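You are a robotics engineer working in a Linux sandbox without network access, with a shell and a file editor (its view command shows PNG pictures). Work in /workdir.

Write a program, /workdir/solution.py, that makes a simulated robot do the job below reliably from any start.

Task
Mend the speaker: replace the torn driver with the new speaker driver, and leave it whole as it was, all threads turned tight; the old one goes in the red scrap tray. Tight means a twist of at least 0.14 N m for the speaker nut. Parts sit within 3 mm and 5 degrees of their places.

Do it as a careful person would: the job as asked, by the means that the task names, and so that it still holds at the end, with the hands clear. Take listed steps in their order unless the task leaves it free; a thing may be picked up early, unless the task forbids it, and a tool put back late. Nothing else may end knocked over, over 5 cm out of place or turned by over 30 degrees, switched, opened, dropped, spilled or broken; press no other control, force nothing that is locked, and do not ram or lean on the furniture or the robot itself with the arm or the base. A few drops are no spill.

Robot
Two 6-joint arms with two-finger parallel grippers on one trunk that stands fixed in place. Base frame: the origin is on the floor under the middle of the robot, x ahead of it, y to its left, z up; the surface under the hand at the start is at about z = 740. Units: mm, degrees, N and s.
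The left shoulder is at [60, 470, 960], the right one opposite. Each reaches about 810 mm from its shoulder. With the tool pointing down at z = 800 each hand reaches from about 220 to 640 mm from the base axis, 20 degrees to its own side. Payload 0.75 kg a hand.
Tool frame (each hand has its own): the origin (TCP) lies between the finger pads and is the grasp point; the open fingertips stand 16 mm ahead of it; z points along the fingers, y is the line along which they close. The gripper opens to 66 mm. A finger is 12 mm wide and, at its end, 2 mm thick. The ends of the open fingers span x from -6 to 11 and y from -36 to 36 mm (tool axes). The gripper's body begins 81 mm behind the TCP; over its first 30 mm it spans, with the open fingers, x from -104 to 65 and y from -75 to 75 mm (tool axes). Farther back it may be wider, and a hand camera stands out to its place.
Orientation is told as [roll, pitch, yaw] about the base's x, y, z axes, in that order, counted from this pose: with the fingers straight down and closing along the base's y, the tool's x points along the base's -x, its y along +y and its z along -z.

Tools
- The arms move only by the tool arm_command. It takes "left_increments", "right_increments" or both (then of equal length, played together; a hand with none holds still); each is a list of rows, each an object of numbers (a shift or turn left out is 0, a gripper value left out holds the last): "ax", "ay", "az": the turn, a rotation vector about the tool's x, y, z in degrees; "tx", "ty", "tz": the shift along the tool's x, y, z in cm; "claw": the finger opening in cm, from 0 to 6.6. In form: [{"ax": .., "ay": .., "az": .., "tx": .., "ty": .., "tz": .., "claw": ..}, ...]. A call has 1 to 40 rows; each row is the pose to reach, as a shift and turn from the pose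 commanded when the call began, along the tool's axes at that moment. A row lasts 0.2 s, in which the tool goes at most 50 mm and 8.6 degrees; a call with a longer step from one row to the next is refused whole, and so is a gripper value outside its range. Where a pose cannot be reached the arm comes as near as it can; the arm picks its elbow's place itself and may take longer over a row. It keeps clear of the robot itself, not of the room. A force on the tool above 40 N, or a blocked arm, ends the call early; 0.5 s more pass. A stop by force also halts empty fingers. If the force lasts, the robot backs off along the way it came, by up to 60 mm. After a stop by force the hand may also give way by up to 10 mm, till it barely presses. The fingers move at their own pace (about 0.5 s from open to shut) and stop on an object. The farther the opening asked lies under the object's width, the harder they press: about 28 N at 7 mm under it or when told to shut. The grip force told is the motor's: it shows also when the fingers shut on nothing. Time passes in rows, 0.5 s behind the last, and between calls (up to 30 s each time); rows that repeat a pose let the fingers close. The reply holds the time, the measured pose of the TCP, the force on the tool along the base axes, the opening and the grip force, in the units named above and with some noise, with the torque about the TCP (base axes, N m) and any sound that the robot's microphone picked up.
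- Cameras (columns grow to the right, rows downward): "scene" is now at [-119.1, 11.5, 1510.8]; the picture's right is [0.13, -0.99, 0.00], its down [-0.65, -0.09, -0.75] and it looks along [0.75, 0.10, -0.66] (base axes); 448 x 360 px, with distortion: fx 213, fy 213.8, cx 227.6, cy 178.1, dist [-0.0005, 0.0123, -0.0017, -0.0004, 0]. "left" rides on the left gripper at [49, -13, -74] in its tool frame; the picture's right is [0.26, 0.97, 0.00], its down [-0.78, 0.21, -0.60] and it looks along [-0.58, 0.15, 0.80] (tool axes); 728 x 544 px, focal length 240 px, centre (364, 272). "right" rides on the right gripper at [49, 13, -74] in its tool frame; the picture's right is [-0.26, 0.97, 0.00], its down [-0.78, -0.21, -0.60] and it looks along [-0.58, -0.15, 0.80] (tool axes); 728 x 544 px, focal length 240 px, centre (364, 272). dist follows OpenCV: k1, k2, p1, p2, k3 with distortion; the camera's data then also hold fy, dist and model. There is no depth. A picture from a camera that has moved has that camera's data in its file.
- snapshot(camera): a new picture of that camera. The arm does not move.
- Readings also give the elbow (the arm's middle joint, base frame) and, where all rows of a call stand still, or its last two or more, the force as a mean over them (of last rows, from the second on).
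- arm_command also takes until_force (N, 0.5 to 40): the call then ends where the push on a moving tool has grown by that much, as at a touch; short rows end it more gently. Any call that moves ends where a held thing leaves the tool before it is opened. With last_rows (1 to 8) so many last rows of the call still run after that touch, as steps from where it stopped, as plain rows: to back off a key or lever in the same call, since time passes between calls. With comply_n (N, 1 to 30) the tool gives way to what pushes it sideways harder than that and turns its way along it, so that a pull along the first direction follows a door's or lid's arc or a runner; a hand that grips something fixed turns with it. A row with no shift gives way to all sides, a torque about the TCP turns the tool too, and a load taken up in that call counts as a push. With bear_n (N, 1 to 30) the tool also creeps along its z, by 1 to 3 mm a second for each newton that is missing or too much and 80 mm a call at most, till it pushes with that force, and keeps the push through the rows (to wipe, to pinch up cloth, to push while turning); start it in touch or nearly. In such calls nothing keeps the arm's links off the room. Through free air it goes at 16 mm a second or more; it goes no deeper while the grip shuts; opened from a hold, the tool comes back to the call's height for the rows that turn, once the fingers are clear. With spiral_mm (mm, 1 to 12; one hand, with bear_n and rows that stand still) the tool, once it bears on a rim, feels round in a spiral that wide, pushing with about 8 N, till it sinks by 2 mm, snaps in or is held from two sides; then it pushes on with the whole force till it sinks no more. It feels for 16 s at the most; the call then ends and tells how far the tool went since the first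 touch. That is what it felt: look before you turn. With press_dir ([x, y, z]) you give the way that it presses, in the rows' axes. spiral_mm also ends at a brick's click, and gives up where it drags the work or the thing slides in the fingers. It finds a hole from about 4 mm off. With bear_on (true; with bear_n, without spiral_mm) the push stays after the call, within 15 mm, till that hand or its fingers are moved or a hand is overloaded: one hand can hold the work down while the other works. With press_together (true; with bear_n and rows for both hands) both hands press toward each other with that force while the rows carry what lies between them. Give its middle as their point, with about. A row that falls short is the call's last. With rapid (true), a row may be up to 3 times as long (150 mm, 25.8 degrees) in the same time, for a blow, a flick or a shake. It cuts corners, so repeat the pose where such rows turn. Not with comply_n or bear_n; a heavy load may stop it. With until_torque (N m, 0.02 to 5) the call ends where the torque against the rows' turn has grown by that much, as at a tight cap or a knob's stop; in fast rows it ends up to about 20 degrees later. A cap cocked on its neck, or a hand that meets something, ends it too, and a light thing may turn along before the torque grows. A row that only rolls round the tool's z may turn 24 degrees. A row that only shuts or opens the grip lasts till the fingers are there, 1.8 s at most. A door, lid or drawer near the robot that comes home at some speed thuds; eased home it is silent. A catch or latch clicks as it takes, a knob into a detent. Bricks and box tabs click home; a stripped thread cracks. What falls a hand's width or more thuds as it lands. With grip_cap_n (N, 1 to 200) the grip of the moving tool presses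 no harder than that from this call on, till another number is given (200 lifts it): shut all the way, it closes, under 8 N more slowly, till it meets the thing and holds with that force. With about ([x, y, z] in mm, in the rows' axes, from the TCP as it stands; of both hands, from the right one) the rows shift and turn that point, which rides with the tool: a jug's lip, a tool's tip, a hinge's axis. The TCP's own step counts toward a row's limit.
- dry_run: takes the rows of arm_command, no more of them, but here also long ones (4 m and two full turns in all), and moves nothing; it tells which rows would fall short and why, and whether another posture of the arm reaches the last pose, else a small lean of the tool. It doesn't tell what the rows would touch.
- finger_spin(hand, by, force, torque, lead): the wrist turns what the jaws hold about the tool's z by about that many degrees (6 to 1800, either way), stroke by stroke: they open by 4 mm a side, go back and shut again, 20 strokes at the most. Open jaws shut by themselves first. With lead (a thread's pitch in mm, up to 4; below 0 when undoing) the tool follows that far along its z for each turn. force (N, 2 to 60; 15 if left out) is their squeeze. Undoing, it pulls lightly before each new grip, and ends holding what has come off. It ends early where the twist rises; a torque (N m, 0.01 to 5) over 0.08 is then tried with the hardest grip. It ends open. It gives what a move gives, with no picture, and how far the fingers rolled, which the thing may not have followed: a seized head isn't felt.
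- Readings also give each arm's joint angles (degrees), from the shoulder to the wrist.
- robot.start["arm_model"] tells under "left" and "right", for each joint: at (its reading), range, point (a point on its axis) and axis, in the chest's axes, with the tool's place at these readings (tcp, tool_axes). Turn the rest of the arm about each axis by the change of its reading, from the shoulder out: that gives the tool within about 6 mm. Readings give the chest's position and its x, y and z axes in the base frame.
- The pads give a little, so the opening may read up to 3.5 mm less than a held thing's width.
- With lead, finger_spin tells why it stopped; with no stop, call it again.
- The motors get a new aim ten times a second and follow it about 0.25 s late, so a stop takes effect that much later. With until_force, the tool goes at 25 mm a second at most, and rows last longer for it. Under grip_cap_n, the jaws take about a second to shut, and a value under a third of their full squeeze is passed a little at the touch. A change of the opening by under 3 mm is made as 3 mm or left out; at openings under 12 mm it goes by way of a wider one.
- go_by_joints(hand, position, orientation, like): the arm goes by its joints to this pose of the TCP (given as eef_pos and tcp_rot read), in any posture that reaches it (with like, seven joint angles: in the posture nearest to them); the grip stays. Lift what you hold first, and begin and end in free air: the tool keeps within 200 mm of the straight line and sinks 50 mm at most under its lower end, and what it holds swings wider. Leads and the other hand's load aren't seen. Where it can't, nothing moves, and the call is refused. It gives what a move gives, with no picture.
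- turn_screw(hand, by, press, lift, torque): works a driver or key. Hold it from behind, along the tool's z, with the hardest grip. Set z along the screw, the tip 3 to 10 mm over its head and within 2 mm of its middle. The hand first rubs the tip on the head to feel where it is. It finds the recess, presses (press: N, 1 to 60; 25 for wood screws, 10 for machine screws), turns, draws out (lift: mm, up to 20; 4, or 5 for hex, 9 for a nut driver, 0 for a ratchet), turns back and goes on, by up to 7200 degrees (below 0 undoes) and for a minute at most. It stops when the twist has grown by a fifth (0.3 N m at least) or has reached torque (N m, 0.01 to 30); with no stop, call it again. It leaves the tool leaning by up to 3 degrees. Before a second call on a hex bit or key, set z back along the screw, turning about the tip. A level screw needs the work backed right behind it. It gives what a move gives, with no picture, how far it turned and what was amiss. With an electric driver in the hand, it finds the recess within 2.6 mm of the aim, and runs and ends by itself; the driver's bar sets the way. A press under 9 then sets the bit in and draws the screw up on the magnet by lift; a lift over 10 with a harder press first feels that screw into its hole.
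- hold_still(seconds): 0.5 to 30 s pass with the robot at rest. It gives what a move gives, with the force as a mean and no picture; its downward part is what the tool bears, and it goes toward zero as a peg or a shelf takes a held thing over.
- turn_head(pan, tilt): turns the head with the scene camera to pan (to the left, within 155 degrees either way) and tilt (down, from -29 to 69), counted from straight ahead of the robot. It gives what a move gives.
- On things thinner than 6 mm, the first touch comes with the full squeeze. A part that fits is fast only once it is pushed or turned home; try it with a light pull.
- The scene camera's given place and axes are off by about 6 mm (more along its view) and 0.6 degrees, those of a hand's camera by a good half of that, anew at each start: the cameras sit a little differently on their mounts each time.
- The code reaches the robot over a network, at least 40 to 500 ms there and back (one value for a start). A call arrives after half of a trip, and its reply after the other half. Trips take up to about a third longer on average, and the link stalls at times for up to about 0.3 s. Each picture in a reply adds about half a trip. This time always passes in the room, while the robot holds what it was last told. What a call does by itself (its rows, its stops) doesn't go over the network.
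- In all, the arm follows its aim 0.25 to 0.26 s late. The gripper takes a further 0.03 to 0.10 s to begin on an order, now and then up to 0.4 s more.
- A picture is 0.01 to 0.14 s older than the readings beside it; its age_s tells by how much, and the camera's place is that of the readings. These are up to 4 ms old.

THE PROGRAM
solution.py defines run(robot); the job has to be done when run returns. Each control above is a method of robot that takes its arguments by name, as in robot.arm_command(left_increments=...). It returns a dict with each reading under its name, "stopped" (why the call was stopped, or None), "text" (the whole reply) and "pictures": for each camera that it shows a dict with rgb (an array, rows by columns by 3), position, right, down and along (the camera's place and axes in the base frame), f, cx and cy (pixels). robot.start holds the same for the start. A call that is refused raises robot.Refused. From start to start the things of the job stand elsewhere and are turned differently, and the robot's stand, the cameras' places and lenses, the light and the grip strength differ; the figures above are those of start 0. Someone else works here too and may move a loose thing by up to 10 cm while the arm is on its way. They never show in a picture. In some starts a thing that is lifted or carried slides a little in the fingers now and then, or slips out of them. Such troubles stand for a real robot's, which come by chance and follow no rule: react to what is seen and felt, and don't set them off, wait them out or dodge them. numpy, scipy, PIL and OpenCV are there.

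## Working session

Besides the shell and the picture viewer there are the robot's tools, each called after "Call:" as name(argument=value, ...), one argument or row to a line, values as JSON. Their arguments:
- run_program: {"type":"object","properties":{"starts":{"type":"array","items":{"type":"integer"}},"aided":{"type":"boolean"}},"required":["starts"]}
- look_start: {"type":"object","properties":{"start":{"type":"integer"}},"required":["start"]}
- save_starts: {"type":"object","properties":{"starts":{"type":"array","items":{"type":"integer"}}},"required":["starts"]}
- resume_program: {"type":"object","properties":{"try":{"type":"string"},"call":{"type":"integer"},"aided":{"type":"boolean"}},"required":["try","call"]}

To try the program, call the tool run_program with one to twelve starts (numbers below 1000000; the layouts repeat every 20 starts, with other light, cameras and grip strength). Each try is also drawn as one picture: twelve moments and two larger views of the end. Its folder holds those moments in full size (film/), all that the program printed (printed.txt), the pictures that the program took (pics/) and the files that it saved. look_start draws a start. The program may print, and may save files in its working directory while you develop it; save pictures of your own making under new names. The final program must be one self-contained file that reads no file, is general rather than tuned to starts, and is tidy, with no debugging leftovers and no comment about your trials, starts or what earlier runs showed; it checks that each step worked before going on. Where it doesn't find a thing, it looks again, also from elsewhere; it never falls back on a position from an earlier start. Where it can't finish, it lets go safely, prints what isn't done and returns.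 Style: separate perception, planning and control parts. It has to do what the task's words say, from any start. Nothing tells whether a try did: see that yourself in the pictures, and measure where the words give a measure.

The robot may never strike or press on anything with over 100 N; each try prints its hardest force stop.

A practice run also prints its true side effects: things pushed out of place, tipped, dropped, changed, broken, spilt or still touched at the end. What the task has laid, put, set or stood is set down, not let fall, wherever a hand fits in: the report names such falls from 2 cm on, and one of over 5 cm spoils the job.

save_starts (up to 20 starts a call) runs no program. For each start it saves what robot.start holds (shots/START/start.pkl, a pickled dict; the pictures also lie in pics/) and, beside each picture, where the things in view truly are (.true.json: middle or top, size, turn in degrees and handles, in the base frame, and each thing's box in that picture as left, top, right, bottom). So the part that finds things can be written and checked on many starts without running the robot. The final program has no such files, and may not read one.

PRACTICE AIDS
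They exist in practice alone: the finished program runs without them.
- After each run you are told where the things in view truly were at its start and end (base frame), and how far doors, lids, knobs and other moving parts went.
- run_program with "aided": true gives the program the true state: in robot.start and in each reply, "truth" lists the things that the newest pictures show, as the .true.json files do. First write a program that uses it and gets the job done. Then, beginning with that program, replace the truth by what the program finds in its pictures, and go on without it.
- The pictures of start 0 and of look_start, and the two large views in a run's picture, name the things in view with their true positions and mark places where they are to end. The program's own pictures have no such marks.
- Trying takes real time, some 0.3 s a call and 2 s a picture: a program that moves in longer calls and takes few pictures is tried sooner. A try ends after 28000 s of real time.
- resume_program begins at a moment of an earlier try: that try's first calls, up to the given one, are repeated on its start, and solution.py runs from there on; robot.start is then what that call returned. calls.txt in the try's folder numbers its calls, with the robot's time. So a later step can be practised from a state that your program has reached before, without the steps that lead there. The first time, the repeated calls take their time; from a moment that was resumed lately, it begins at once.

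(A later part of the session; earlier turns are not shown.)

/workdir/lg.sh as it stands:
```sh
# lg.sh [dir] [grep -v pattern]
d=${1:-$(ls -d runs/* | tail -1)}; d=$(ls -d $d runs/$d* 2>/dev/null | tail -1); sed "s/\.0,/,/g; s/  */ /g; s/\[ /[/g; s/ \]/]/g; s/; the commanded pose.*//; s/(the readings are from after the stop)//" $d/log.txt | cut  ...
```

```bash
cd /workdir; sh lg.sh | grep -v '^ [lr] #' | cut -c1-200
```

```text
==== STEP 3 taking the first nut off call 108 real 289 cpu 1
SEE 17 l speaker n=170 share=0.87 step [-0.8 2.2 -3.3 0.4 0.1 0.1] surprise 6
 at [353.6 105.2 750.] 91.0 off [1.5 0.6 -1.2 -3.5 1.3 2.3] err [-3.4 -3.8] -0.0
SEE 18 l speaker n=168 share=0.89 step [0.3 -0.4 -0.7 -0.1 -0.1 -0.1] surprise 1
 at [353.2 105.4 750.] 90.9 off [1.5 0.5 -1. -3.4 1.2 2.3] err [-3.8 -3.6] -0.1
 settle [-0.2 -0.8 5. -0.3 0.1 -0.2]
 settle [1.3 -1.4 0.2 -0.4 -0.2 0.1]
 settle [-0.2 0.4 -0.6 0.1 0. 0.]
SEE 19 l nut n=26 share=0.69 held [0.3 -0.1 1.7 -0.2 -1.5 -0.]
SEE 20 l speaker n=107 share=0.81 step [-0.1 -1.8 -0.2 0.2 -0. 1.2] surprise 1
 at [353.1 103.2 750.] 92.1 off [1.5 0.5 -1. -3.4 1.2 2.3] err [-3.9 -3.8] 0.1
SEE 21 l nut n=26 share=0.81 held [0.4 0.1 -0.3 0.3 1.3 0.]
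==== STEP 4 taking the second nut off call 166 real 442 cpu 5
SEE 22 l speaker n=107 share=0.93 step [2. -1.2 1.9 -0.3 -0.3 -0.] surprise 2
 at [353.3 104.1 750.] 92.1 off [1.4 0.5 -0.8 -3.4 1.3 2.3] err [-3.7 -2.9] 0.1
SEE 23 l speaker n=76 share=0.79 step [0.2 0.8 -0.3 0.4 -0.2 -0.1] surprise 2
 at [353.1 104.2 750.] 92.1 off [1.4 0.5 -0.8 -3.3 1.3 2.3] err [-3.9 -2.8] 0.1
 settle [-1.3 1.9 -5.4 0.3 0.5 0.4]
 settle [-1.6 1.8 -0.4 0.4 0.4 0.1]
 settle [0.1 0.5 -0.7 -0. -0.1 0.2]
SEE 24 l nut n=26 share=0.65 held [-1. 0.1 0.7 0.1 -0.8 0.]
SEE 25 l speaker n=84 share=1.00 step [-0.5 0.1 -0.4 0.1 0.1 0.1] surprise 0
 at [353. 103.9 750.] 92.2 off [1.4 0.4 -0.8 -3.3 1.2 2.3] err [-4. -3.1] 0.2
SEE 26 l nut n=26 share=0.85 held [0.3 -0.1 -0.2 0.1 1.1 0.]
==== STEP 5 taking the clamp plate off call 224 real 626 cpu 9
SEE 27 l speaker n=134 share=1.00 step [-0.1 0.1 -0.3 0.1 0.1 -0.] surprise 0
 at [353.1 103.8 750.] 92.2 off [1.4 0.4 -0.8 -3.3 1.2 2.3] err [-3.9 -3.2] 0.2
SEE 28 l speaker n=122 share=0.94 step [0.2 0.4 -0.4 -0. -0.2 -0.] surprise 1
 at [353.1 104.1 750.] 92.1 off [1.4 0.4 -0.8 -3.3 1.3 2.3] err [-3.9 -2.9] 0.1
 settle [-1. -0.2 -0.6 -0.3 -0.2 -0.1]
SEE 29 l clamp plate n=163 share=0.95 held [-1. 0.1 -1. -0.2 0.1 -0.]
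SEE 30 l clamp plate n=165 share=0.98 held [0. -0. -0. -0.1 -0. 0.]
==== STEP 6 finding the torn driver call 239 real 660 cpu 11
SEE 31 l speaker n=86 share=0.92 step [0.1 -2.5 1.8 -0.2 0.1 0.1] surprise 3
 at [353. 102.8 750.] 92.2 off [1.4 0.5 -0.7 -3.3 1.3 2.3] err [-4. -4.2] 0.2
WELLS {-27.0: 0.864406779661017, 27.0: 0.0}
==== STEP 7 putting the torn driver in the scrap tray call 241 real 663 cpu 12
SEE 32 r scrap tray n=92 share=1.00 step [-14.8 0.2 -0.5 -0. 0. -0.7] surprise 0
 at [317.9 -186.2 740.] 106.5 off [0.8 -1. 1.3 -0.3 -1.2 2.5] err [-4.1 1.8] 0.5
SEE 33 r speaker n=192 share=0.92 step [-0.8 7.6 4.2 0.8 0.2 0.4] surprise 8
 at [355.3 106.4 750.] 92.6 off [0.6 -0.5 0.8 -0.8 -0.7 2.4] err [-1.7 -0.6] 0.6
SEE 34 r speaker n=163 share=0.85 step [-0.4 -0.8 0.8 -0.3 0.4 -0.1] surprise 3
 at [355.4 106.3 750.] 92.6 off [0.6 -0.4 0.8 -0.8 -0.8 2.4] err [-1.6 -0.7] 0.6
 settle [-4.1 -1.3 -0.2 0. 0.2 0.3]
 settle [-0.7 0.2 1.3 -0.1 0.2 0.3]
TROUBLE the fingers did not get the torn driver
SEE 35 r scrap tray n=81 share=1.00 step [-0.7 -2.6 -2.4 -0.3 0.3 -0.1] surprise 3
 at [322.7 -188.9 740.] 106.5 off [0.6 -0.4 0.4 -0.9 -0.7 2.4] err [0.7 -0.9] 0.5
SEE 36 r speaker n=195 share=0.90 step [0.2 1.4 1.9 0.4 -0.1 0.1] surprise 1
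 at [356. 106.7 750.] 92.7 off [0.5 -0.3 0.4 -1. -0.6 2.4] err [-1. -0.3] 0.7
SEE 37 r speaker n=168 share=0.86 step [0.4 -0.6 0.4 -0.3 -0.3 -0.] surprise 2
 at [355.9 106.6 750.] 92.6 off [0.6 -0.3 0.4 -0.9 -0.6 2.4] err [-1.1 -0.4] 0.6
 settle [-2.8 1. -1.3 0.1 0.4 -0.3]
 settle [-0.3 1.5 3.8 0.3 -0.1 0.3]
 settle [-0.9 -0.9 -0.5 -0. 0.2 -0.1]
 settle [1.1 0.8 2.4 0.1 -0.3 0.1]
SEE 38 r torn driver n=60 share=0.90 held [-0. -0.1 -1.3 -0.1 -0. 0.]
SEE 39 r torn driver n=60 share=0.97 held [0.1 -0. -0.3 0.2 0.1 -0.1]
==== STEP 8 fitting the new driver call 274 real 756 cpu 17
SEE 40 l new driver n=65 share=0.95 step [-0.9 2.6 -0.5 0.1 0.1 -0.] surprise 2
 at [392.9 344.8 750.] 90.0 off [1. 0.5 -0.8 -3.3 1.3 2.2] err [-1.1 2.8] 0.0
SEE 41 l new driver n=65 share=0.94 step [-0.1 0.5 -0.3 -0.2 -0.2 0.1] surprise 2
 at [392.5 345.2 750.] 90.0 off [1. 0.5 -0.8 -3.4 1.4 2.2] err [-1.5 3.2] 0.0
 settle [-0.3 -3.5 -1.4 -0.3 0. 0.4]
 settle [0.1 0.6 0.1 0.1 0.1 -0.]
SEE 42 l new driver n=59 share=0.80 held [-0.8 0. 0.2 0. -1.4 0.]
SEE 43 l new driver n=59 share=0.86 held [1. -0.1 -0.5 -0. 1.4 0.]
SEE 44 l speaker n=84 share=0.82 step [0.1 -2.2 1.9 -0.6 -0. -0.1] surprise 2
 at [355.7 106.3 750.] 92.6 off [1. 0.7 -0.8 -3.5 1.5 2.2] err [-1.3 -0.7] 0.6
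 settle [-0. -1.9 3.1 -0.5 0.1 -0.]
 settle [0.2 -0.9 1.2 -0.2 -0.1 -0.]
 settle [-0.3 0.3 -0.9 0.1 -0. -0.1]
STAGE 16.0 [1.3 -2. 13.9 -0.4 -0.4 0.] true [-5.1 -1.9 16.] yaw 104.0 tilt 1 body [357, 107, 789.0] -88.0 0
STAGE 6 [4.4 -6.2 13.1 -1.5 -1.3 -0.1] true [-10.2 -4.7 16.] yaw 104.0 tilt 1 body [357, 107, 789.0] -88.0 0
SEE 45 l new driver n=59 share=0.85 held [-0.3 0.1 -0.4 -0.2 -0.7 -0.]
SEE 46 l speaker n=85 share=0.87 step [-0.3 -0.2 0.3 -0.3 -0.1 0.1] surprise 1
 at [355.1 106.7 750.] 92.6 off [1. 0.7 -0.8 -3.5 1.6 2.2] err [-1.9 -0.3] 0.6
 settle [0. -0.6 0.5 -0.1 -0. 0.]
 settle [-1.3 1.3 -1. 0.4 0.3 0.1]
 settle [-1. 0.8 -0.7 0.2 0.2 -0.4]
 settle [0.9 -0.4 1.7 -0.2 -0. 0.1]
STAGE 16.0 [-0.1 -1.9 13.7 -0.4 -0.1 0.] true [-5. 0.1 16.] yaw 104.0 tilt 1 body [357, 107, 789.0] -88.0 0
STAGE 6 [2.5 -5.4 13.3 -1.5 -0.9 -0.1] true [-9.1 -2.7 16.] yaw 104.0 tilt 2 body [357, 107, 789.0] -88.0 0
SEE 47 l new driver n=59 share=0.88 held [-0.2 0.1 -0.2 -0.2 -0.4 -0.]
SEE 48 l speaker n=88 share=0.90 step [0.4 -0.3 0.2 -0.2 -0.2 0.1] surprise 1
 at [354.9 107. 750.] 92.7 off [1. 0.7 -0.7 -3.5 1.6 2.2] err [-2.1 0.] 0.7
 settle [0.9 -0.6 1.2 -0. -0.3 -0.1]
 settle [-1.3 1. 0.3 -0. 0.3 -0.]
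 settle [0. -0.1 -0.6 0.1 -0.1 -0.1]
STAGE 16.0 [-0.6 -2.1 14. -0.4 -0.2 -0.3] true [-5.1 -1.9 16.] yaw 104.0 tilt 1 body [357, 107, 789.0] -88.0 0
SEE 49 l new driver n=59 share=0.88 held [0.2 0. -0.1 -0. 0.4 -0.]
SEE 50 l speaker n=84 share=0.92 step [-0.2 0.1 0.2 0.1 -0.1 -0.] surprise 0
 at [354.4 107.1 750.] 92.7 off [1. 0.7 -0.7 -3.5 1.7 2.2] err [-2.6 0.1] 0.7
 settle [1.1 -1.2 -0.5 -0.4 -0.1 -0.]
 settle [-1.5 0.1 1.1 0.2 0.1 -0.]
 settle [0.1 1.3 -1.9 0.3 0.3 0.5]
 settle [1.1 0.2 0.9 -0.1 -0.2 0.1]
STAGE 16.0 [1.3 -2.1 13.9 -0.4 -0.3 0.1] true [-5. 0.1 16.] yaw 104.0 tilt 1 body [357, 107, 789.0] -88.0 0
STAGE 6 [4.3 -5.5 13.1 -1.5 -1.2 -0.1] true [-9.1 -2.7 16.] yaw 104.0 tilt 2 body [357, 107, 789.0] -88.0 0
SEE 51 l new driver n=59 share=0.88 held [-0.3 0.1 -0.2 -0.2 -0.7 -0.]
SEE 52 l speaker n=88 share=0.89 step [0.8 0.1 -0. -0. -0.1 -0.1] surprise 1
 at [355.1 107.2 750.] 92.6 off [1. 0.7 -0.7 -3.5 1.7 2.2] err [-1.9 0.2] 0.6
 settle [0.8 1.1 -2.6 0. -0.2 -0.1]
 settle [-2.4 -1.7 2.9 -0.1 0.2 -0.4]
 settle [-0.1 0.2 -1.6 0.2 0.2 0.3]
 settle [0.4 0.6 -0.3 0.1 0. 0.2]
STAGE 16.0 [0.3 -1.7 13.5 -0.4 -0.3 -0.1] true [-3.1 -1. 16.] yaw 104.0 tilt 1 body [357, 107, 789.0] -88.0 0
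STAGE 6 [0.6 0. 11.3 -0.6 -0.2 -0.1] true [-0.1 -0.6 14.] yaw 104.0 tilt 1 body [357, 106, 789.0] -87.0 0
SEE 53 l new driver n=59 share=0.85 held [0. -0. -0.1 -0. 0.1 -0.]
SEE 54 l speaker n=90 share=0.88 step [-0.1 -0.5 0. -0.1 0. 0.1] surprise 0
 at [355. 106.9 750.] 92.7 off [1. 0.7 -0.7 -3.5 1.7 2.2] err [-2. 0.9] -0.3
 settle [-1.8 2.2 -1.2 0.3 0.1 -0.1]
 settle [1.1 -0.4 0.6 0. 0. 0.1]
 settle [1.1 -0.3 -0.6 -0.2 -0.2 0.2]
 settle [0.6 -0.2 0.8 -0.3 -0.1 -0.]
STAGE 16.0 [2. -1.6 13.4 -0.6 -0.5 0.] true [-5.2 -2.3 16.] yaw 105.0 tilt 1 body [357, 106, 789.0] -87.0 0
STAGE 6 [4.7 -5. 13.2 -1.7 -1.3 0.] true [-9.3 -4.1 16.] yaw 105.0 tilt 3 body [357, 106, 789.0] -87.0 0
TROUBLE the new driver did not go onto its seat
SEE 55 l new driver n=59 share=0.85 held [-0. -0. -0.1 0.1 0.1 0.]
SEE 56 l speaker n=87 share=0.94 step [-0. -0.4 0.1 0. 0. 0.1] surprise 0
 at [355. 106.5 750.] 92.7 off [1. 0.7 -0.7 -3.5 1.7 2.2] err [-2. 0.5] -0.3
 settle [-0.4 -0. -0.5 0.1 0.1 -0.1]
STAGE 16.0 [0.5 -1.7 13.6 -0.3 -0.4 -0.] true [-4.1 -0.4 16.] yaw 105.0 tilt 1 body [357, 106, 789.0] -87.0 0
STAGE 6 [3.8 -5.7 13.4 -1.6 -1.2 -0.1] true [-8.3 -4.2 16.] yaw 104.0 tilt 2 body [357, 106, 789.0] -87.0 0
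SEE 57 l new driver n=59 share=0.83 held [-0.1 0. -0.1 -0.1 -0.1 -0.]
SEE 58 l speaker n=87 share=0.93 step [0.1 -0.2 0.1 -0.1 0.1 -0.] surprise 0
 at [355.2 106.5 750.] 92.7 off [1. 0.7 -0.7 -3.5 1.7 2.2] err [-1.8 0.5] -0.3
 settle [-0.9 0.2 -0.6 0.2 0.3 0.2]
 settle [1. -0.6 3. -0.1 -0.2 -0.]
 settle [0.6 -0.3 0.4 -0.2 -0.3 -0.2]
 settle [0.3 -0.5 -0.1 -0. -0. -0.2]
STAGE 16.0 [0.6 -1.3 13.4 -0.4 -0.3 0.1] true [-4.1 -1.4 16.] yaw 105.0 tilt 1 body [357, 106, 789.0] -87.0 0
STAGE 6 [4.1 -4.1 13.1 -1.5 -1. 0.1] true [-7.3 -4.2 16.] yaw 105.0 tilt 2 body [357, 106, 789.0] -87.0 0
SEE 59 l new driver n=59 share=0.83 held [-0.3 0. -0. -0.1 -0.5 -0.]
SEE 60 l speaker n=88 share=0.88 step [0. -0.2 -0.1 0. -0. 0.] surprise 0
 at [355.2 106.3 750.] 92.7 off [1. 0.7 -0.7 -3.5 1.7 2.2] err [-1.8 0.3] -0.3
 settle [-1.5 -0. -0.8 0.1 0.2 -0.3]
 settle [1.1 0.9 1.4 0. -0.1 0.2]
 settle [1.1 -1.5 -0.7 -0.1 -0.1 0.3]
 settle [-0.4 0.1 -0.8 -0. 0.1 0.1]
STAGE 16.0 [1.1 -2.3 13.3 -0.7 -0.4 0.1] true [-5.2 -3.3 16.] yaw 105.0 tilt 1 body [357, 106, 789.0] -87.0 0
STAGE 6 [2.8 -6.3 13. -1.5 -1. -0.] true [-9.3 -5.1 16.] yaw 105.0 tilt 2 body [357, 106, 789.0] -87.0 0
SEE 61 l new driver n=59 share=0.86 held [-0.1 -0. -0. 0. -0.3 0.]
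SEE 62 l speaker n=89 share=0.93 step [0.5 -0.3 0.1 -0. -0.1 0.1] surprise 0
 at [355.5 106.1 750.] 92.8 off [1. 0.7 -0.7 -3.5 1.7 2.2] err [-1.5 0.1] -0.2
 settle [-0. -1.3 -0.9 -0.2 -0.2 -0.2]
 settle [1. 0.4 1.1 0.3 0.1 0.2]
 settle [-0.8 0.5 0.4 -0. -0. -0.1]
 settle [0.5 1. 2.4 -0. -0. 0.1]
STAGE 16.0 [1. -2.8 13.3 -0.6 -0.3 -0.1] true [-6.1 -0.3 16.] yaw 105.0 tilt 1 body [357, 106, 789.0] -87.0 0
STAGE 6 [2.5 -5.5 12.9 -1.5 -1.1 0.] true [-9.1 -1.1 16.] yaw 105.0 tilt 2 body [357, 106, 789.0] -87.0 0
SEE 63 l new driver n=60 share=0.85 held [-0.1 0. -0.3 -0.1 -0.3 -0.]
SEE 64 l speaker n=90 share=0.84 step [-0.3 0.9 -0.1 0.1 -0. 0.1] surprise 1
 at [355.3 106.8 750.] 92.9 off [1. 0.7 -0.7 -3.5 1.7 2.2] err [-1.7 0.8] -0.1
 settle [-1.3 0.8 -0.1 0.2 0.2 0.]
 settle [0.7 -0.7 -2.2 -0.1 -0.4 -0.1]
 settle [-0.7 1.2 -0.3 0.1 0.2 0.]
 settle [-0.8 0.2 -1. 0.2 0.2 -0.1]
STAGE 16.0 [-0.2 0.6 8.8 -0. 0. 0.1] true [-0.1 -0.6 11.] yaw 105.0 tilt 1 body [357, 106, 789.0] -87.0 0
STAGE 6 [0.3 0.4 -0.7 0.1 0.1 -0.1] true [-0.1 -0.6 2.] yaw 105.0 tilt 1 body [357, 106, 789.0] -87.0 0
SEE 65 l speaker n=174 share=0.89 step [0.5 -0.8 -0.5 -0.2 -0.3 -0.1] surprise 1
 at [355.2 106.4 750.] 92.8 off [1. 0.7 -0.7 -3.4 1.7 2.2] err [-1.8 0.4] -0.2
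SEE 66 l new driver n=44 share=1.00 part [0.7 0.1 -2.3 0.3 1. -0.]
==== STEP 9 fitting the clamp plate call 381 real 1287 cpu 30
SEE 67 l clamp plate n=176 share=1.00 step [-3. 0.2 -2.4 0.3 0.3 -0.5] surprise 8
 at [459.9 311. 750.] 89.8 off [1. 0.6 -0.8 -3.5 1.7 2.2] err [-2.1 1.] -0.2
SEE 68 l clamp plate n=172 share=0.99 step [0.4 -0.3 -1. 0.1 -0. -0.1] surprise 3
 at [459.9 310.8 750.] 89.7 off [1. 0.4 -0.7 -3.4 1.6 2.2] err [-2.1 0.8] -0.3
 settle [2.7 0.1 3. -0. -0.2 0.6]
 settle [2.1 0.2 1.7 -0. -0.4 -0.1]
 settle [-1. -0.6 -1.5 0.1 0.3 0.1]
SEE 69 l clamp plate n=160 share=0.95 held [-1.2 0. 0.2 0.1 -0.1 0.1]
SEE 70 l clamp plate n=159 share=0.89 held [0.1 0. -0. 0.1 -0.1 0.]
SEE 71 l speaker n=77 share=0.95 step [0.2 0.7 0.2 -0.2 -0.1 -0.1] surprise 1
 at [355.6 106.8 750.] 92.6 off [1. 0.5 -0.8 -3.4 1.7 2.] err [-1.4 0.8] -0.4
SEE 72 l clamp plate n=160 share=0.86 held [-0.1 -0. 0. -0.1 0.1 -0.]
SEE 73 l speaker n=67 share=0.82 step [-1. -0.6 0.5 -0.3 1.3 -0.2] surprise 12
 at [356.1 106.7 750.] 92.4 off [1. 0.5 -0.8 -3.6 1.6 2.1] err [-0.9 0.7] -0.6
SEE 74 l clamp plate n=159 share=0.93 held [0. 0. 0. 0.1 -0. -0.]
SEE 75 l speaker n=0 share=0.00 step [0. 0. 0. 0. 0. 0.] surprise 0
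 settle [0.4 -1. 2.4 -0.4 0. -0.]
 settle [-0.9 -1.1 0. -0.1 0. -0.2]
 settle [-0.5 1. 0.5 0.2 0.2 -0.1]
 settle [0.3 -0.2 0.8 -0. -0.1 0.1]
STAGE 18.0 [0.5 -2.2 17.3 -0.6 -0.4 0.] true [-3. -0.8 17.5] yaw -87.0 tilt 0 body [357, 106, 789.0] -87.0 0
SEE 76 l clamp plate n=160 share=0.87 held [0. 0. -0.2 -0.1 -1. 0.]
SEE 77 l speaker n=81 share=0.89 step [0.7 -0.3 -0.1 -0.3 -0.5 -0.3] surprise 2
 at [356. 106.9 750.] 92.1 off [1. 0.5 -0.8 -3.6 1.7 2.1] err [-1. 0.9] -0.9
SEE 78 l clamp plate n=162 share=0.87 held [-0.1 0. -0. -0. 0. 0.]
SEE 79 l speaker n=64 share=0.83 step [-0.8 -0.6 0.7 -0.1 1. 0.] surprise 6
 at [356.4 106.8 750.] 92.1 off [1.1 0.5 -0.7 -3.7 1.6 2.1] err [-0.6 0.8] -0.9
SEE 80 l clamp plate n=161 share=0.93 held [-0. -0. 0. 0.2 0. 0.]
SEE 81 l speaker n=0 share=0.00 step [0. 0. 0. 0. 0. 0.] surprise 0
 settle [-0.3 0.3 -1. -0. 0.1 0.]
STAGE 18.0 [2.3 -1.6 16.6 -0.7 -0.5 -0.1] true [-3.2 -3.8 17.5] yaw -88.0 tilt 0 body [357, 106, 789.0] -87.0 0
SEE 82 l clamp plate n=162 share=0.90 held [0. 0. -0.3 -0.1 -1. -0.]
SEE 83 l speaker n=79 share=0.92 step [-0.2 -0. 0.3 -0.1 -0.3 0.1] surprise 1
 at [355.8 107.1 750.] 92.2 off [1.1 0.6 -0.7 -3.7 1.6 2.1] err [-1.2 1.1] -0.8
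SEE 84 l clamp plate n=162 share=0.88 held [-0.1 -0. 0. -0.1 0. 0.]
SEE 85 l speaker n=68 share=0.82 step [-0.3 -0.4 0. -0. 0.8 -0.1] surprise 6
 at [356.1 107.1 750.] 92.0 off [1.1 0.5 -0.6 -3.8 1.6 2.] err [-0.9 1.1] -1.0
SEE 86 l clamp plate n=162 share=0.93 held [0. 0. 0. 0.1 0. -0.]
SEE 87 l speaker n=0 share=0.00 step [0. 0. 0. 0. 0. 0.] surprise 0
 settle [-0.4 -1.8 -0.2 -0.1 0. -0.2]
 settle [-0.3 0.4 0.3 0.2 -0.2 -0.]
STAGE 18.0 [1.5 -2.2 16.4 -0.6 -0.5 0.] true [-4.3 -4.8 17.5] yaw -88.0 tilt 0 body [357, 106, 789.0] -87.0 0
SEE 88 l clamp plate n=162 share=0.89 held [0. -0. -0.2 0. -1. 0.1]
SEE 89 l speaker n=72 share=0.96 step [-0.6 0.1 0.2 -0. -0.1 0.3] surprise 1
 at [355.4 107.2 750.] 92.3 off [1.1 0.5 -0.6 -3.8 1.6 2.] err [-1.6 1.2] -0.7
SEE 90 l clamp plate n=162 share=0.88 held [-0.1 -0. -0. -0.1 0.1 0.]
SEE 91 l speaker n=67 share=0.81 step [-1.3 0.7 -0.9 0.3 1.1 -0.3] surprise 10
 at [355.6 107.3 750.] 92.0 off [1.1 0.4 -0.5 -3.8 1.5 2.] err [-1.4 1.3] -1.0
SEE 92 l clamp plate n=162 share=0.91 held [-0.1 0. 0. 0.1 -0. -0.]
SEE 93 l speaker n=0 share=0.00 step [0. 0. 0. 0. 0. 0.] surprise 0
 settle [1.9 -2.8 4.5 -0.5 -0.3 -0.]
 settle [0.8 0.5 -0.4 0. 0.1 0.]
 settle [0.7 0.1 -0.5 0.1 0.1 0.1]
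 settle [0.1 -0.5 0.1 -0.1 -0.1 0.1]
STAGE 18.0 [1.5 0.1 10.4 -0.1 -0.1 0.2] true [-1.1 -0.9 11.5] yaw -88.0 tilt 1 body [357, 106, 789.0] -87.0 0
STAGE 6 [1.3 0.1 -0.4 -0.2 -0.2 0.3] true [-1. 0.1 0.5] yaw -87.0 tilt 1 body [357, 106, 789.0] -87.0 0
SEE 94 l speaker n=116 share=0.98 step [0.2 0. -0.7 0.5 -0.2 0.2] surprise 2
 at [355.7 106.4 750.] 92.2 off [1.1 0.3 -0.6 -3.8 1.4 2.] err [-1.3 0.4] -0.8
SEE 95 l clamp plate n=116 share=0.98 part [0. -0.1 -0.3 -0.5 -0.4 -0.]
==== STEP 10 screwing the first nut tight call 439 real 1461 cpu 51
SEE 96 l nut n=29 share=1.00 step [-0.1 2.7 -1.4 0.2 -0.2 -0.] surprise 2
 at [323.2 260.9 750.] 90.3 off [1.1 0.3 -0.8 -3.7 1.5 2.] err [0.2 1.9] 0.0
SEE 97 l nut n=30 share=0.93 step [-0.7 0.3 0.3 0.1 -0.1 -0.1] surprise 2
 at [322.6 261.1 750.] 90.3 off [1.1 0.4 -0.8 -3.6 1.6 2.] err [-0.4 2.1] 0.0
 settle [-0.7 1. -1.7 0.2 0.2 0.3]
 settle [-0.3 -0.3 -0.9 -0.1 0. 0.1]
SEE 98 l nut n=26 share=0.73 held [0.5 -0.1 -0.9 0.1 0.5 -0.]
SEE 99 l nut n=26 share=0.65 held [-0.5 0. 0.4 0.4 -2.1 0.]
SEE 100 l speaker n=124 share=0.85 step [-0.1 1.1 -0.6 0.5 -0.2 0.1] surprise 1
 at [355.6 105.6 750.] 92.3 off [1.1 0.3 -0.9 -3.5 1.5 2.] err [-1.4 -0.4] -0.7
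 settle [1. -2. 6.8 -0.8 -0.3 0.1]
 settle [-0.4 -0.8 -1.2 -0. 0.1 0.]
 settle [-0. -1.7 1.2 -0.4 -0.1 -0.1]
 settle [0.1 1.1 -2.4 0.2 -0.1 0.]
STAGE 4.0 [1.2 -2.8 4.5 -0.9 -0.7 0.] true [-4.1 -1.4 9.] yaw 87.0 tilt 1 body [357, 106, 789.0] -88.0 0
SEE 101 l nut n=26 share=0.62 held [-0.9 0. 0.4 0.2 -2. 0.]
SEE 102 l speaker n=119 share=0.87 step [-0.3 0.5 0.2 0.3 -0.2 -0.5] surprise 1
 at [355.1 105.6 750.] 91.8 off [1.1 0.3 -0.9 -3.5 1.5 2.] err [-1.9 -0.4] -0.2
 settle [0.8 -1.1 2.3 -0.4 -0.3 -0.]
 settle [-0.8 1.2 -3. 0.5 0.3 -0.]
 settle [0.2 -1.6 1.1 -0.2 0. -0.1]
 settle [-0.4 -0.8 -1.6 0.1 0.1 -0.1]
STAGE 4.0 [1.1 -3.7 3.8 -1. -0.5 -0.1] true [-6.1 -0.3 9.] yaw 86.0 tilt 1 body [357, 106, 789.0] -88.0 0
SEE 103 l nut n=27 share=0.63 held [-0.4 0.1 0.6 -0.1 -1.1 -0.]
SEE 104 l speaker n=124 share=0.87 step [-0.1 0.4 0.6 0.2 -0.1 -0.1] surprise 1
 at [354.8 105.6 750.] 91.8 off [1.1 0.3 -0.9 -3.4 1.5 2.] err [-2.2 -0.4] -0.2
 settle [0.5 0.1 -0.1 0.2 0.1 0.3]
STAGE 4.0 [1.9 -2.7 3. -0.6 -0.2 0.2] true [-5.1 -2.4 9.] yaw 86.0 tilt 1 body [357, 106, 789.0] -88.0 0
SEE 105 l nut n=27 share=0.59 held [-0.2 0.1 0.1 -0.1 -0.5 -0.]
SEE 106 l speaker n=120 share=0.88 step [-0. -0.2 0.6 0.2 -0.1 -0.] surprise 1
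 at [354.7 105.2 750.] 91.8 off [1.1 0.3 -0.8 -3.4 1.4 2.] err [-2.3 -0.8] -0.2
 settle [-1.3 -1.3 2.1 -0.4 -0.3 -0.3]
 settle [0.7 2.1 -0.3 0.3 0.3 -0.1]
 settle [0. 0.9 -1.2 0.2 0.1 0.1]
 settle [1.1 0.1 0.4 -0. -0.2 0.1]
STAGE 4.0 [1.4 -2. 2.7 -0.8 -0.4 0.] true [-5. 0.6 9.] yaw 86.0 tilt 1 body [357, 106, 789.0] -88.0 0
SEE 107 l nut n=27 share=0.63 held [-0.3 0.1 0.2 -0. -0.5 -0.]
SEE 108 l speaker n=119 share=0.87 step [-0.6 2.4 -0.2 0.6 0.1 0.] surprise 5
 at [354.3 106.5 750.] 91.8 off [1.1 0.3 -0.9 -3.4 1.4 2.] err [-2.7 0.5] -0.2
 settle [-0.6 0.9 -1.8 0.3 0.1 -0.1]
 settle [0.2 0.7 0.8 -0. -0. 0.1]
 settle [0.6 -0.1 -1.9 0.2 0.1 0.]
 settle [0.1 -1.1 1.1 -0.2 -0. 0.]
STAGE 4.0 [-0.8 -0.2 -1.4 0. 0. 0.1] true [-0. -0.8 5.] yaw 85.0 tilt 1 body [356, 106, 789.0] -89.0 0
SEE 109 l speaker n=168 share=0.13 step [-2.1 -4.1 -2. -0.6 -0.1 1.] surprise 57
SEE 110 l speaker n=168 share=0.18 step [-3. -4.2 -1.5 -0.2 0.2 1.4] surprise 45
TROUBLE the nut does not show in its place
SEE 111 l speaker n=168 share=0.20 step [-3.4 -4.2 -0.7 0.1 0.2 -0.3] surprise 20
SEE 112 l speaker n=127 share=0.39 step [1.1 -0.3 -5.8 1. 0.3 -1.4] surprise 12
SEE 113 l speaker n=118 share=0.34 step [-13.2 -47. -4.5 0.5 0.6 -70.2] surprise 20
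SEE 114 l speaker n=134 share=0.30 step [4. -2.6 -0.8 -0.2 0.2 -2.8] surprise 1
SPOT speaker [(array([299., 56.]), 156, 194, 0.61), (array([361., 122.]), 91, 166, 0.37), (array([249., 78.]), 155, 194, 0.35), (array([422., 117.]), 174, 186, 0.27), (array([345., 36.]), 158, 195, 0.
SEE 115 l speaker n=134 share=0.64 step [-6.4 6.6 -4.4 1.2 0.8 -0.1] surprise 5
 at [296.9 56.6 750.] 156.4 off [1.1 -0. -1.2 -3.4 1. 2.] err [-60.1 -46.4] 65.4
TROUBLE the speaker was not where it had been
SEE 116 l speaker n=169 share=0.47 step [-0.9 1.5 3.4 1.2 1.6 -0.7] surprise 16
SEE 117 l speaker n=134 share=0.59 step [-2.8 2.1 2.5 0.8 1. -0.] surprise 8
 at [298.2 55. 750.] 156.4 off [1.1 0.2 -1.1 -3.6 0.2 2.] err [-58.8 -48.] 65.4
TROUBLE the speaker was not where it had been
SEE 118 l speaker n=168 share=0.48 step [0.7 0.8 -0.2 1.3 1. -0.5] surprise 11
SEE 119 l speaker n=134 share=0.59 step [-0.7 1. 1.1 1.1 0.7 -0.1] surprise 5
 at [300.8 50.9 750.] 156.2 off [1.1 0.3 -1.2 -3.7 -0.6 2.] err [-56.2 -52.1] 65.2
TROUBLE the speaker was not where it had been
SEE 120 l speaker n=168 share=0.51 step [1.2 2.2 -2. 1.4 0.8 -0.3] surprise 12
SEE 121 l speaker n=134 share=0.68 step [-0.8 1.7 0.2 1.3 0.7 0.4] surprise 5
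 at [303.1 46. 750.] 156.6 off [1.1 0.4 -1.3 -3.6 -1.4 2.] err [-53.9 -57.] 65.6
TROUBLE the speaker was not where it had been
Stopped, as the speaker was not where it had been. Not done: screwing the first nut tight; screwing the second nut tight; pressing the grille on; putting the speaker back; drawing the hands back.
```

```bash
cd /workdir; sh lg.sh 026 | sed -n '/SEE 107/,/SEE 110/p' | sed 's/lag=\[[^]]*\]//; s/<nut 275[^>]*>//' | cut -c1-230
```

```text
SEE 107 l nut n=27 share=0.63 held [-0.3 0.1 0.2 -0. -0.5 -0.]
SEE 108 l speaker n=119 share=0.87 step [-0.6 2.4 -0.2 0.6 0.1 0.] surprise 5
 at [354.3 106.5 750.] 91.8 off [1.1 0.3 -0.9 -3.4 1.4 2.] err [-2.7 0.5] -0.2
 l #481 t=1319.2 n=18 p=[357.5 37.4 854.8] q6=143  F=[0.5 -1. -0.5] T=[-0.07 -0.07 0.] w=20.7 <body 357.0 106.0 789.0 y-88.0 t0>  <nut 359.0 35.0 844.0 y86.0 t1>
 settle [-0.6 0.9 -1.8 0.3 0.1 -0.1]
 l #482 t=1323.5 n=18 p=[356.7 37.6 852.1] q6=143  F=[1.3 -2.5 -0.8] T=[-0.04 -0.05 0.02] w=20.7 <body 357.0 106.0 789.0 y-88.0 t0>  <nut 358.0 36.0 841.0 y85.0 t1>
 settle [0.2 0.7 0.8 -0. -0. 0.1]
 l #483 t=1327.7 n=18 p=[356.3 38.4 854.8] q6=143  F=[-0.3 0.3 -0.4] T=[-0.01 -0.04 0.07] w=20.7 <body 357.0 106.0 789.0 y-88.0 t0>  <nut 358.0 37.0 844.0 y85.0 t1>
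 settle [0.6 -0.1 -1.9 0.2 0.1 0.]
 l #484 t=1331.8 n=18 p=[356.8 39.4 851.8] q6=143  F=[1.8 -3.6 -0.5] T=[0.06 0.01 -0.01] w=20.7 <body 357.0 106.0 789.0 y-88.0 t0>  <nut 358.0 38.0 841.0 y85.0 t2>
 settle [0.1 -1.1 1.1 -0.2 -0. 0.]
 l #485 t=1337.9 n=27 p=[356.1 38. 841.5] q6=143  F=[-0.9 1.2 0.6] T=[0.06 0. 0.01] w=20.5 <body 356.0 106.0 789.0 y-89.0 t0>  <nut 358.0 36.0 831.0 y85.0 t1>
STAGE 4.0 [-0.8 -0.2 -1.4 0. 0. 0.1] true [-0. -0.8 5.] yaw 85.0 tilt 1 body [356, 106, 789.0] -89.0 0
 l #486 t=1339.0 n=3 p=[356.2 38. 841.4] q6=143  F=[0.1 -1.1 3.8] T=[0.09 0.06 0.02] w=20.5 <body 356.0 106.0 789.0 y-89.0 t0>  <nut 358.0 36.0 831.0 y85.0 t1>
 l #487 t=1342.4 n=14 p=[354.5 38.3 840.5] q6=-159  F=[-2.7 1.5 -1.] T=[0.1 0.04 0.09] w=20.5 <body 355.0 106.0 790.0 y-89.0 t0>  <nut 356.0 37.0 831.0 y135.0 t0>
 l #488 t=1343.6 n=3 p=[354.7 38.2 840.5] q6=-160  F=[-0.6 -0.8 -0.5] T=[0.29 0. 0.11] w=20.5 <body 355.0 106.0 790.0 y-89.0 t0>  <nut 356.0 37.0 831.0 y134.0 t0>
 l #489 t=1344.8 n=2 p=[354.6 38.3 840.6] q6=-160  F=[-2.5 2.5 0.] T=[0.01 -0.07 0.04] w=32.7 <body 355.0 106.0 789.0 y-89.0 t0>  <nut 356.0 36.0 830.0 y134.0 t0>
 l #490 t=1348.2 n=14 p=[356.2 36.7 841.7] q6=159  F=[0.4 -0.9 1.] T=[0.07 -0.03 -0.09] w=32.7 <body 355.0 106.0 789.0 y-89.0 t0>  <nut 356.0 36.0 830.0 y134.0 t0>
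 l #491 t=1349.6 n=2 p=[355. 36.5 841.6] q6=159  F=[-0.6 -1.5 0.7] T=[0. -0.02 -0.03] w=21.1 <body 355.0 106.0 790.0 y-90.0 t0>  <nut 356.0 36.0 830.0 y132.0 t1>
 l #492 t=1355.0 n=14 p=[355.4 37.4 842.] q6=-159  F=[-4.6 2.8 -0.2] T=[0.01 0.01 0.08] w=21.1 {'until_torque': 0.07} <body 355.0 106.0 790.0 y-90.0 t1>  <nut 355.0 36.0 831.0 y166.0 t1>
 l #493 t=1356.2 n=2 p=[355.6 36.8 842.1] q6=-160  F=[-1.6 2.9 0.5] T=[-0.03 -0.01 0.02] w=33.1 <body 355.0 105.0 789.0 y-90.0 t0>  <nut 355.0 35.0 829.0 y165.0 t0>
 l #494 t=1359.6 n=14 p=[356.4 36.7 842.] q6=159  F=[1.8 -2.5 -0.4] T=[0.03 -0.01 -0.1] w=33.1 <body 355.0 105.0 789.0 y-90.0 t0>  <nut 355.0 35.0 829.0 y165.0 t0>
 l #495 t=1360.8 n=2 p=[356. 36.5 841.7] q6=160  F=[-0.3 -0.7 -0.2] T=[-0.04 -0.04 -0.06] w=21.1 <body 356.0 105.0 790.0 y-90.0 t2>  <nut 357.0 35.0 830.0 y165.0 t2>
 l #496 t=1367.4 n=14 p=[355.7 37.1 841.6] q6=-159  F=[-4. 3. 0.7] T=[0.09 0. 0.08] w=21.1 {'until_torque': 0.07} <body 355.0 105.0 790.0 y-89.0 t1>  <nut 356.0 36.0 830.0 y-164.0 t1>
 l #497 t=1368.6 n=2 p=[356.1 37.2 843.3] q6=-160  F=[-3.8 4.9 0.1] T=[-0.06 0.03 0.12] w=33.1 <body 355.0 105.0 789.0 y-89.0 t0>  <nut 356.0 35.0 829.0 y-165.0 t0>
 l #498 t=1372.0 n=14 p=[357.7 36.1 841.9] q6=159  F=[-0.5 0.1 0.5] T=[-0.05 0.01 -0.01] w=33.1 <body 355.0 105.0 789.0 y-89.0 t0>  <nut 356.0 35.0 829.0 y-165.0 t0>
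 l #499 t=1373.3 n=2 p=[356.6 35.8 842.1] q6=160  F=[-2.5 2.2 0.] T=[-0.05 -0.26 -0.02] w=21.1 <body 356.0 105.0 790.0 y-89.0 t1>  <nut 358.0 35.0 829.0 y-165.0 t1>
 l #500 t=1379.9 n=14 p=[356.1 36.2 840.7] q6=-159  F=[-1.6 -0.7 1.2] T=[0.12 -0.08 0.08] w=21.1 {'until_torque': 0.07} <body 356.0 105.0 790.0 y-89.0 t0>  <nut 357.0 35.0 829.0 y-135.0 t0>
 l #501 t=1381.1 n=2 p=[356.1 36.7 840.7] q6=-160  F=[-1.2 2. 0.6] T=[-0.02 0.01 0.02] w=33.1 <body 356.0 104.0 789.0 y-89.0 t0>  <nut 356.0 34.0 828.0 y-136.0 t0>
 l #502 t=1384.5 n=14 p=[356.8 36.9 840.7] q6=159  F=[-0.8 -0.3 -0.2] T=[-0.08 -0.02 -0.07] w=33.1 <body 356.0 104.0 789.0 y-89.0 t0>  <nut 356.0 34.0 828.0 y-136.0 t0>
 l #503 t=1385.9 n=2 p=[356.3 36.8 840.6] q6=160  F=[-0.2 0. 1.2] T=[0.04 -0.05 -0.04] w=21.1 <body 356.0 104.0 790.0 y-89.0 t1>  <nut 358.0 34.0 828.0 y-136.0 t1>
 l #504 t=1391.7 n=14 p=[355.9 36.1 839.9] q6=-159  F=[1. -1.3 0.] T=[0.13 0.05 0.03] w=21.3 {'until_torque': 0.07} <body 356.0 104.0 789.0 y-89.0 t0>  <nut 357.0 34.0 827.0 y-106.0 t0>
 l #505 t=1392.9 n=2 p=[356.1 36.2 839.9] q6=-160  F=[-0.5 0.2 -0.4] T=[-0.09 0. 0.08] w=33.2 <body 356.0 104.0 789.0 y-89.0 t0>  <nut 357.0 34.0 827.0 y-106.0 t0>
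 l #506 t=1396.5 n=14 p=[356.3 37.6 839.7] q6=160  F=[-3. 4.1 0.6] T=[-0.06 -0.03 -0.04] w=33.2 <body 356.0 104.0 789.0 y-89.0 t0>  <nut 357.0 34.0 827.0 y-106.0 t0>
 l #507 t=1397.9 n=2 p=[356. 37.6 839.9] q6=160  F=[-0.6 0.6 2.4] T=[0.12 0. -0.03] w=21.3 <body 357.0 104.0 790.0 y-89.0 t1>  <nut 358.0 34.0 827.0 y-106.0 t1>
 l #508 t=1404.1 n=14 p=[353.9 36.6 839.7] q6=-160  F=[-3.9 3.7 0.6] T=[0.07 0. 0.15] w=21.3 {'until_torque': 0.07} <body 356.0 104.0 789.0 y-89.0 t0>  <nut 356.0 34.0 826.0 y-76.0 t0>
 l #509 t=1405.3 n=2 p=[356.1 36.6 839.8] q6=-160  F=[-1.3 1.1 0.6] T=[0.07 0.01 0.03] w=33.2 <body 356.0 104.0 789.0 y-89.0 t0>  <nut 356.0 34.0 826.0 y-76.0 t0>
 l #510 t=1408.7 n=14 p=[356.5 36.7 839.7] q6=159  F=[-0.8 1.5 0.3] T=[-0.06 0.01 -0.05] w=33.2 <body 356.0 104.0 789.0 y-89.0 t0>  <nut 356.0 34.0 826.0 y-76.0 t0>
 l #511 t=1410.0 n=2 p=[355.8 36.9 839.7] q6=160  F=[-1.6 2.2 0.3] T=[-0.05 -0.03 -0.06] w=21.1 <body 356.0 104.0 790.0 y-89.0 t1>  <nut 358.0 34.0 827.0 y-76.0 t1>
 l #512 t=1415.8 n=14 p=[353.9 36.2 839.2] q6=-159  F=[-2.1 2.6 -0.3] T=[0.06 -0.03 0.09] w=21.3 {'until_torque': 0.07} <body 356.0 104.0 789.0 y-90.0 t0>  <nut 356.0 34.0 826.0 y-45.0 t0>
 l #513 t=1416.8 n=2 p=[356.2 35.4 839.1] q6=-160  F=[-0.3 -0.6 0.5] T=[0.07 0.02 0.01] w=33.2 <body 356.0 104.0 789.0 y-90.0 t0>  <nut 356.0 34.0 826.0 y-46.0 t0>
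 l #514 t=1420.2 n=14 p=[358.1 36.7 839.8] q6=159  F=[-1.1 1.8 0.5] T=[-0.02 0.05 -0.04] w=33.2 <body 356.0 104.0 789.0 y-90.0 t0>  <nut 356.0 34.0 826.0 y-46.0 t0>
 l #515 t=1421.6 n=2 p=[357.2 35.8 839.8] q6=159  F=[-0.4 -0.8 3.] T=[0.08 -0.01 -0.05] w=21.1 <body 357.0 104.0 790.0 y-90.0 t2>  <nut 358.0 34.0 826.0 y-46.0 t2>
 l #516 t=1428.2 n=14 p=[356.2 35.9 838.9] q6=-159  F=[1.6 -1.8 -0.2] T=[0.2 0.01 0.1] w=21.1 {'until_torque': 0.07} <body 357.0 104.0 790.0 y-89.0 t0>  <nut 358.0 34.0 825.0 y-16.0 t0>
 l #517 t=1429.4 n=2 p=[356.2 35.4 838.8] q6=-160  F=[0.8 -2.3 1.6] T=[0.04 0.07 0.03] w=33.1 <body 357.0 104.0 789.0 y-89.0 t0>  <nut 358.0 34.0 825.0 y-16.0 t0>
 l #518 t=1432.8 n=14 p=[359.5 37.8 839.4] q6=159  F=[1.1 -0.6 0.7] T=[0. 0.03 -0.05] w=33.1 <body 357.0 104.0 789.0 y-89.0 t0>  <nut 358.0 34.0 825.0 y-16.0 t0>
 l #519 t=1434.2 n=2 p=[357.9 36.5 839.3] q6=160  F=[-0.7 -0.5 1.6] T=[0.06 -0.02 -0.06] w=21.1 <body 358.0 104.0 790.0 y-89.0 t2>  <nut 360.0 34.0 826.0 y-17.0 t2>
 l #520 t=1440.0 n=14 p=[355.8 36.1 839.] q6=-159  F=[0.3 0.1 0.3] T=[0.04 -0.02 0.15] w=21.1 {'until_torque': 0.07} <body 357.0 103.0 789.0 y-89.0 t0>  <nut 358.0 33.0 824.0 y15.0 t0>
 l #521 t=1441.1 n=2 p=[355.9 36.2 839.] q6=-160  F=[-0.5 -0.1 -0.2] T=[-0.08 0.02 0.09] w=33.1 <body 357.0 103.0 789.0 y-89.0 t0>  <nut 358.0 33.0 824.0 y14.0 t0>
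 l #522 t=1444.6 n=14 p=[358.5 37.5 839.3] q6=159  F=[-0.1 0.2 -0.3] T=[0. -0.02 -0.09] w=33.1 <body 357.0 103.0 789.0 y-89.0 t0>  <nut 358.0 33.0 824.0 y14.0 t0>
 l #523 t=1446.0 n=2 p=[357.4 36.6 839.3] q6=160  F=[-3.6 3.2 1.2] T=[-0.03 -0.23 -0.06] w=21.1 <body 358.0 103.0 790.0 y-89.0 t1>  <nut 360.0 33.0 825.0 y14.0 t1>
 l #524 t=1451.4 n=14 p=[354.7 35.6 838.9] q6=-159  F=[-1. 0.2 3.2] T=[0.15 0.14 0.07] w=21.1 {'until_torque': 0.07} <body 356.0 103.0 789.0 y-90.0 t0>  <nut 356.0 33.0 824.0 y45.0 t0>
 l #525 t=1452.4 n=2 p=[355.9 36.7 838.8] q6=-160  F=[-2.2 3.1 1.8] T=[0.04 0.07 0.02] w=33.1 <body 356.0 103.0 789.0 y-90.0 t0>  <nut 356.0 33.0 824.0 y45.0 t0>
 l #526 t=1455.9 n=14 p=[358.9 38.7 838.8] q6=159  F=[-0.1 0.7 0.7] T=[0.05 -0.03 -0.06] w=33.1 <body 356.0 103.0 789.0 y-90.0 t0>  <nut 356.0 33.0 824.0 y76.0 t0>
 l #527 t=1457.0 n=2 p=[356.9 37. 839.4] q6=160  F=[-1.8 2.1 0.5] T=[-0.05 -0.12 -0.1] w=21.1 <body 358.0 103.0 790.0 y-90.0 t2>  <nut 359.0 33.0 824.0 y76.0 t2>
 l #528 t=1463.6 n=14 p=[354.5 35.6 839.] q6=-145  F=[-1.2 1.6 1.2] T=[0.03 -0.15 -0.23] w=21.1 {'until_torque': 0.07} stopped in row 14 (left hand): the torque grew by the amount asked <body 357.0 103.0 789.0 y-89.0 t0> <nut 275.
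 l #529 t=1464.8 n=2 p=[355. 34.5 839.] q6=-144  F=[1.8 -2.4 -0.4] T=[0.09 -0.02 -0.07] w=33.1 <body 357.0 103.0 789.0 y-89.0 t0>  <nut 358.0 33.0 823.0 y118.0 t0>
 l #530 t=1467.5 n=11 p=[354.9 34.6 839.] q6=100  F=[0.8 -0.8 0.1] T=[0.04 0.01 -0.05] w=33.1 <body 357.0 103.0 789.0 y-89.0 t0>  <nut 358.0 33.0 823.0 y118.0 t0>
 l #531 t=1468.8 n=2 p=[355.1 34.2 839.] q6=100  F=[-0.9 0.8 0.5] T=[-0.02 -0.09 -0.07] w=20.7 <body 357.0 103.0 789.0 y-89.0 t0>  <nut 358.0 33.0 823.0 y118.0 t0>
 l #532 t=1469.5 n=1 p=[355. 34.2 839.] q6=99  F=[-1.6 0.3 0.3] T=[0.06 0.12 0.16] w=20.7 <body 357.0 103.0 789.0 y-89.0 t0>  <nut 358.0 33.0 823.0 y118.0 t0>
 l #533 t=1470.3 n=1 p=[354.4 34.1 839.] q6=97  F=[-1.2 -0.6 1.4] T=[0.05 0.05 0.12] w=20.5 <body 357.0 103.0 790.0 y-89.0 t1>  <nut 357.0 33.0 823.0 y118.0 t1>
 l #534 t=1471.1 n=1 p=[354.3 34.1 839.] q6=96  F=[0. 0. 1.1] T=[0.09 0.27 0.21] w=20.5 <body 357.0 103.0 790.0 y-89.0 t1>  <nut 357.0 33.0 823.0 y117.0 t1>
 l #535 t=1471.9 n=1 p=[354.3 34.1 839.] q6=94  F=[-0.3 0. 2.2] T=[0.09 0.22 0.26] w=20.5 <body 357.0 103.0 790.0 y-89.0 t1>  <nut 357.0 33.0 823.0 y116.0 t1>
 l #536 t=1472.8 n=1 p=[354.3 34.2 838.9] q6=92  F=[1.7 -1.3 3.] T=[0.06 0.23 0.17] w=20.5 <body 357.0 103.0 790.0 y-89.0 t1>  <nut 357.0 33.0 823.0 y115.0 t1>
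 l #537 t=1473.6 n=1 p=[354.2 34.3 838.9] q6=90  F=[0.9 -2.3 2.2] T=[0.12 0.18 0.19] w=20.5 <body 357.0 103.0 790.0 y-89.0 t1>  <nut 357.0 33.0 823.0 y113.0 t1>
 l #538 t=1474.4 n=1 p=[354. 34.3 839.] q6=88  F=[-0.5 0.6 1.4] T=[0.11 0.18 0.16] w=20.5 <body 357.0 103.0 790.0 y-89.0 t1>  <nut 357.0 33.0 823.0 y111.0 t1>
 l #539 t=1475.2 n=1 p=[353.6 34.4 838.9] q6=86  F=[0.1 -3.1 0.5] T=[0.07 0.13 0.16] w=20.5 <body 356.0 103.0 790.0 y-89.0 t1>  <nut 356.0 33.0 823.0 y109.0 t1>
 l #540 t=1475.9 n=1 p=[353.3 34.5 839.] q6=84  F=[-0.4 -1.1 1.3] T=[0.1 0.18 0.15] w=20.5 <body 356.0 103.0 790.0 y-89.0 t1>  <nut 356.0 33.0 823.0 y107.0 t1>
 l #541 t=1476.7 n=1 p=[353.2 34.3 839.4] q6=82  F=[-0.6 -1.1 0.3] T=[0.16 0.18 0.16] w=20.5 <body 356.0 103.0 790.0 y-89.0 t2>  <nut 356.0 33.0 823.0 y105.0 t2>
 l #542 t=1477.5 n=1 p=[353.2 34.2 839.4] q6=79  F=[2. -2.1 3.4] T=[0.35 0.27 0.15] w=20.5 <body 356.0 103.0 790.0 y-89.0 t2>  <nut 356.0 33.0 823.0 y103.0 t2>
 l #543 t=1478.2 n=1 p=[353. 34.4 839.5] q6=78  F=[-2.3 1.2 0.6] T=[0.13 0.1 0.19] w=20.5 <body 356.0 103.0 790.0 y-89.0 t2>  <nut 356.0 33.0 823.0 y102.0 t2>
 l #544 t=1479.0 n=1 p=[353.3 34.4 839.3] q6=75  F=[0.7 -2.2 3.1] T=[0.37 0.19 0.23] w=20.5 <body 356.0 103.0 790.0 y-89.0 t2>  <nut 356.0 33.0 823.0 y100.0 t2>
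 l #545 t=1479.8 n=1 p=[353.3 34.5 839.4] q6=74  F=[-0.1 -2.7 1.6] T=[0.17 0.23 0.22] w=20.5 <body 356.0 103.0 790.0 y-89.0 t2>  <nut 356.0 33.0 823.0 y99.0 t2>
 l #546 t=1480.8 n=2 p=[353.5 35.5 839.2] q6=74  F=[-0.3 3.2 -0.8] T=[-0.08 -0.02 0.] w=37.4 <body 357.0 103.0 789.0 y-89.0 t0>  <nut 358.0 33.0 823.0 y99.0 t0>
 l #547 t=1482.2 n=4 p=[352.4 38.3 859.1] q6=76  F=[0.5 -1. -2.5] T=[-0.09 0.02 -0.06] w=37.4 <body 357.0 103.0 789.0 y-89.0 t0>  <nut 358.0 33.0 823.0 y99.0 t0>
 l #548 t=1485.4 n=13 p=[356.5 39. 865.2] q6=146  F=[-3.5 5.9 -0.1] T=[0. 0. -0.07] w=65.5 <body 357.0 103.0 789.0 y-89.0 t0>  <nut 358.0 33.0 823.0 y99.0 t0>
SEE 109 l speaker n=168 share=0.13 step [-2.1 -4.1 -2. -0.6 -0.1 1.] surprise 57
 l #550 t=1490.5 n=4 p=[357.6 15.1 889.4] q6=148  F=[-3. 7. -2.2] T=[0. 0.03 -0.04] w=65.5 <body 357.0 103.0 789.0 y-89.0 t0>  <nut 358.0 33.0 823.0 y99.0 t0>
SEE 110 l speaker n=168 share=0.18 step [-3. -4.2 -1.5 -0.2 0.2 1.4] surprise 45
```

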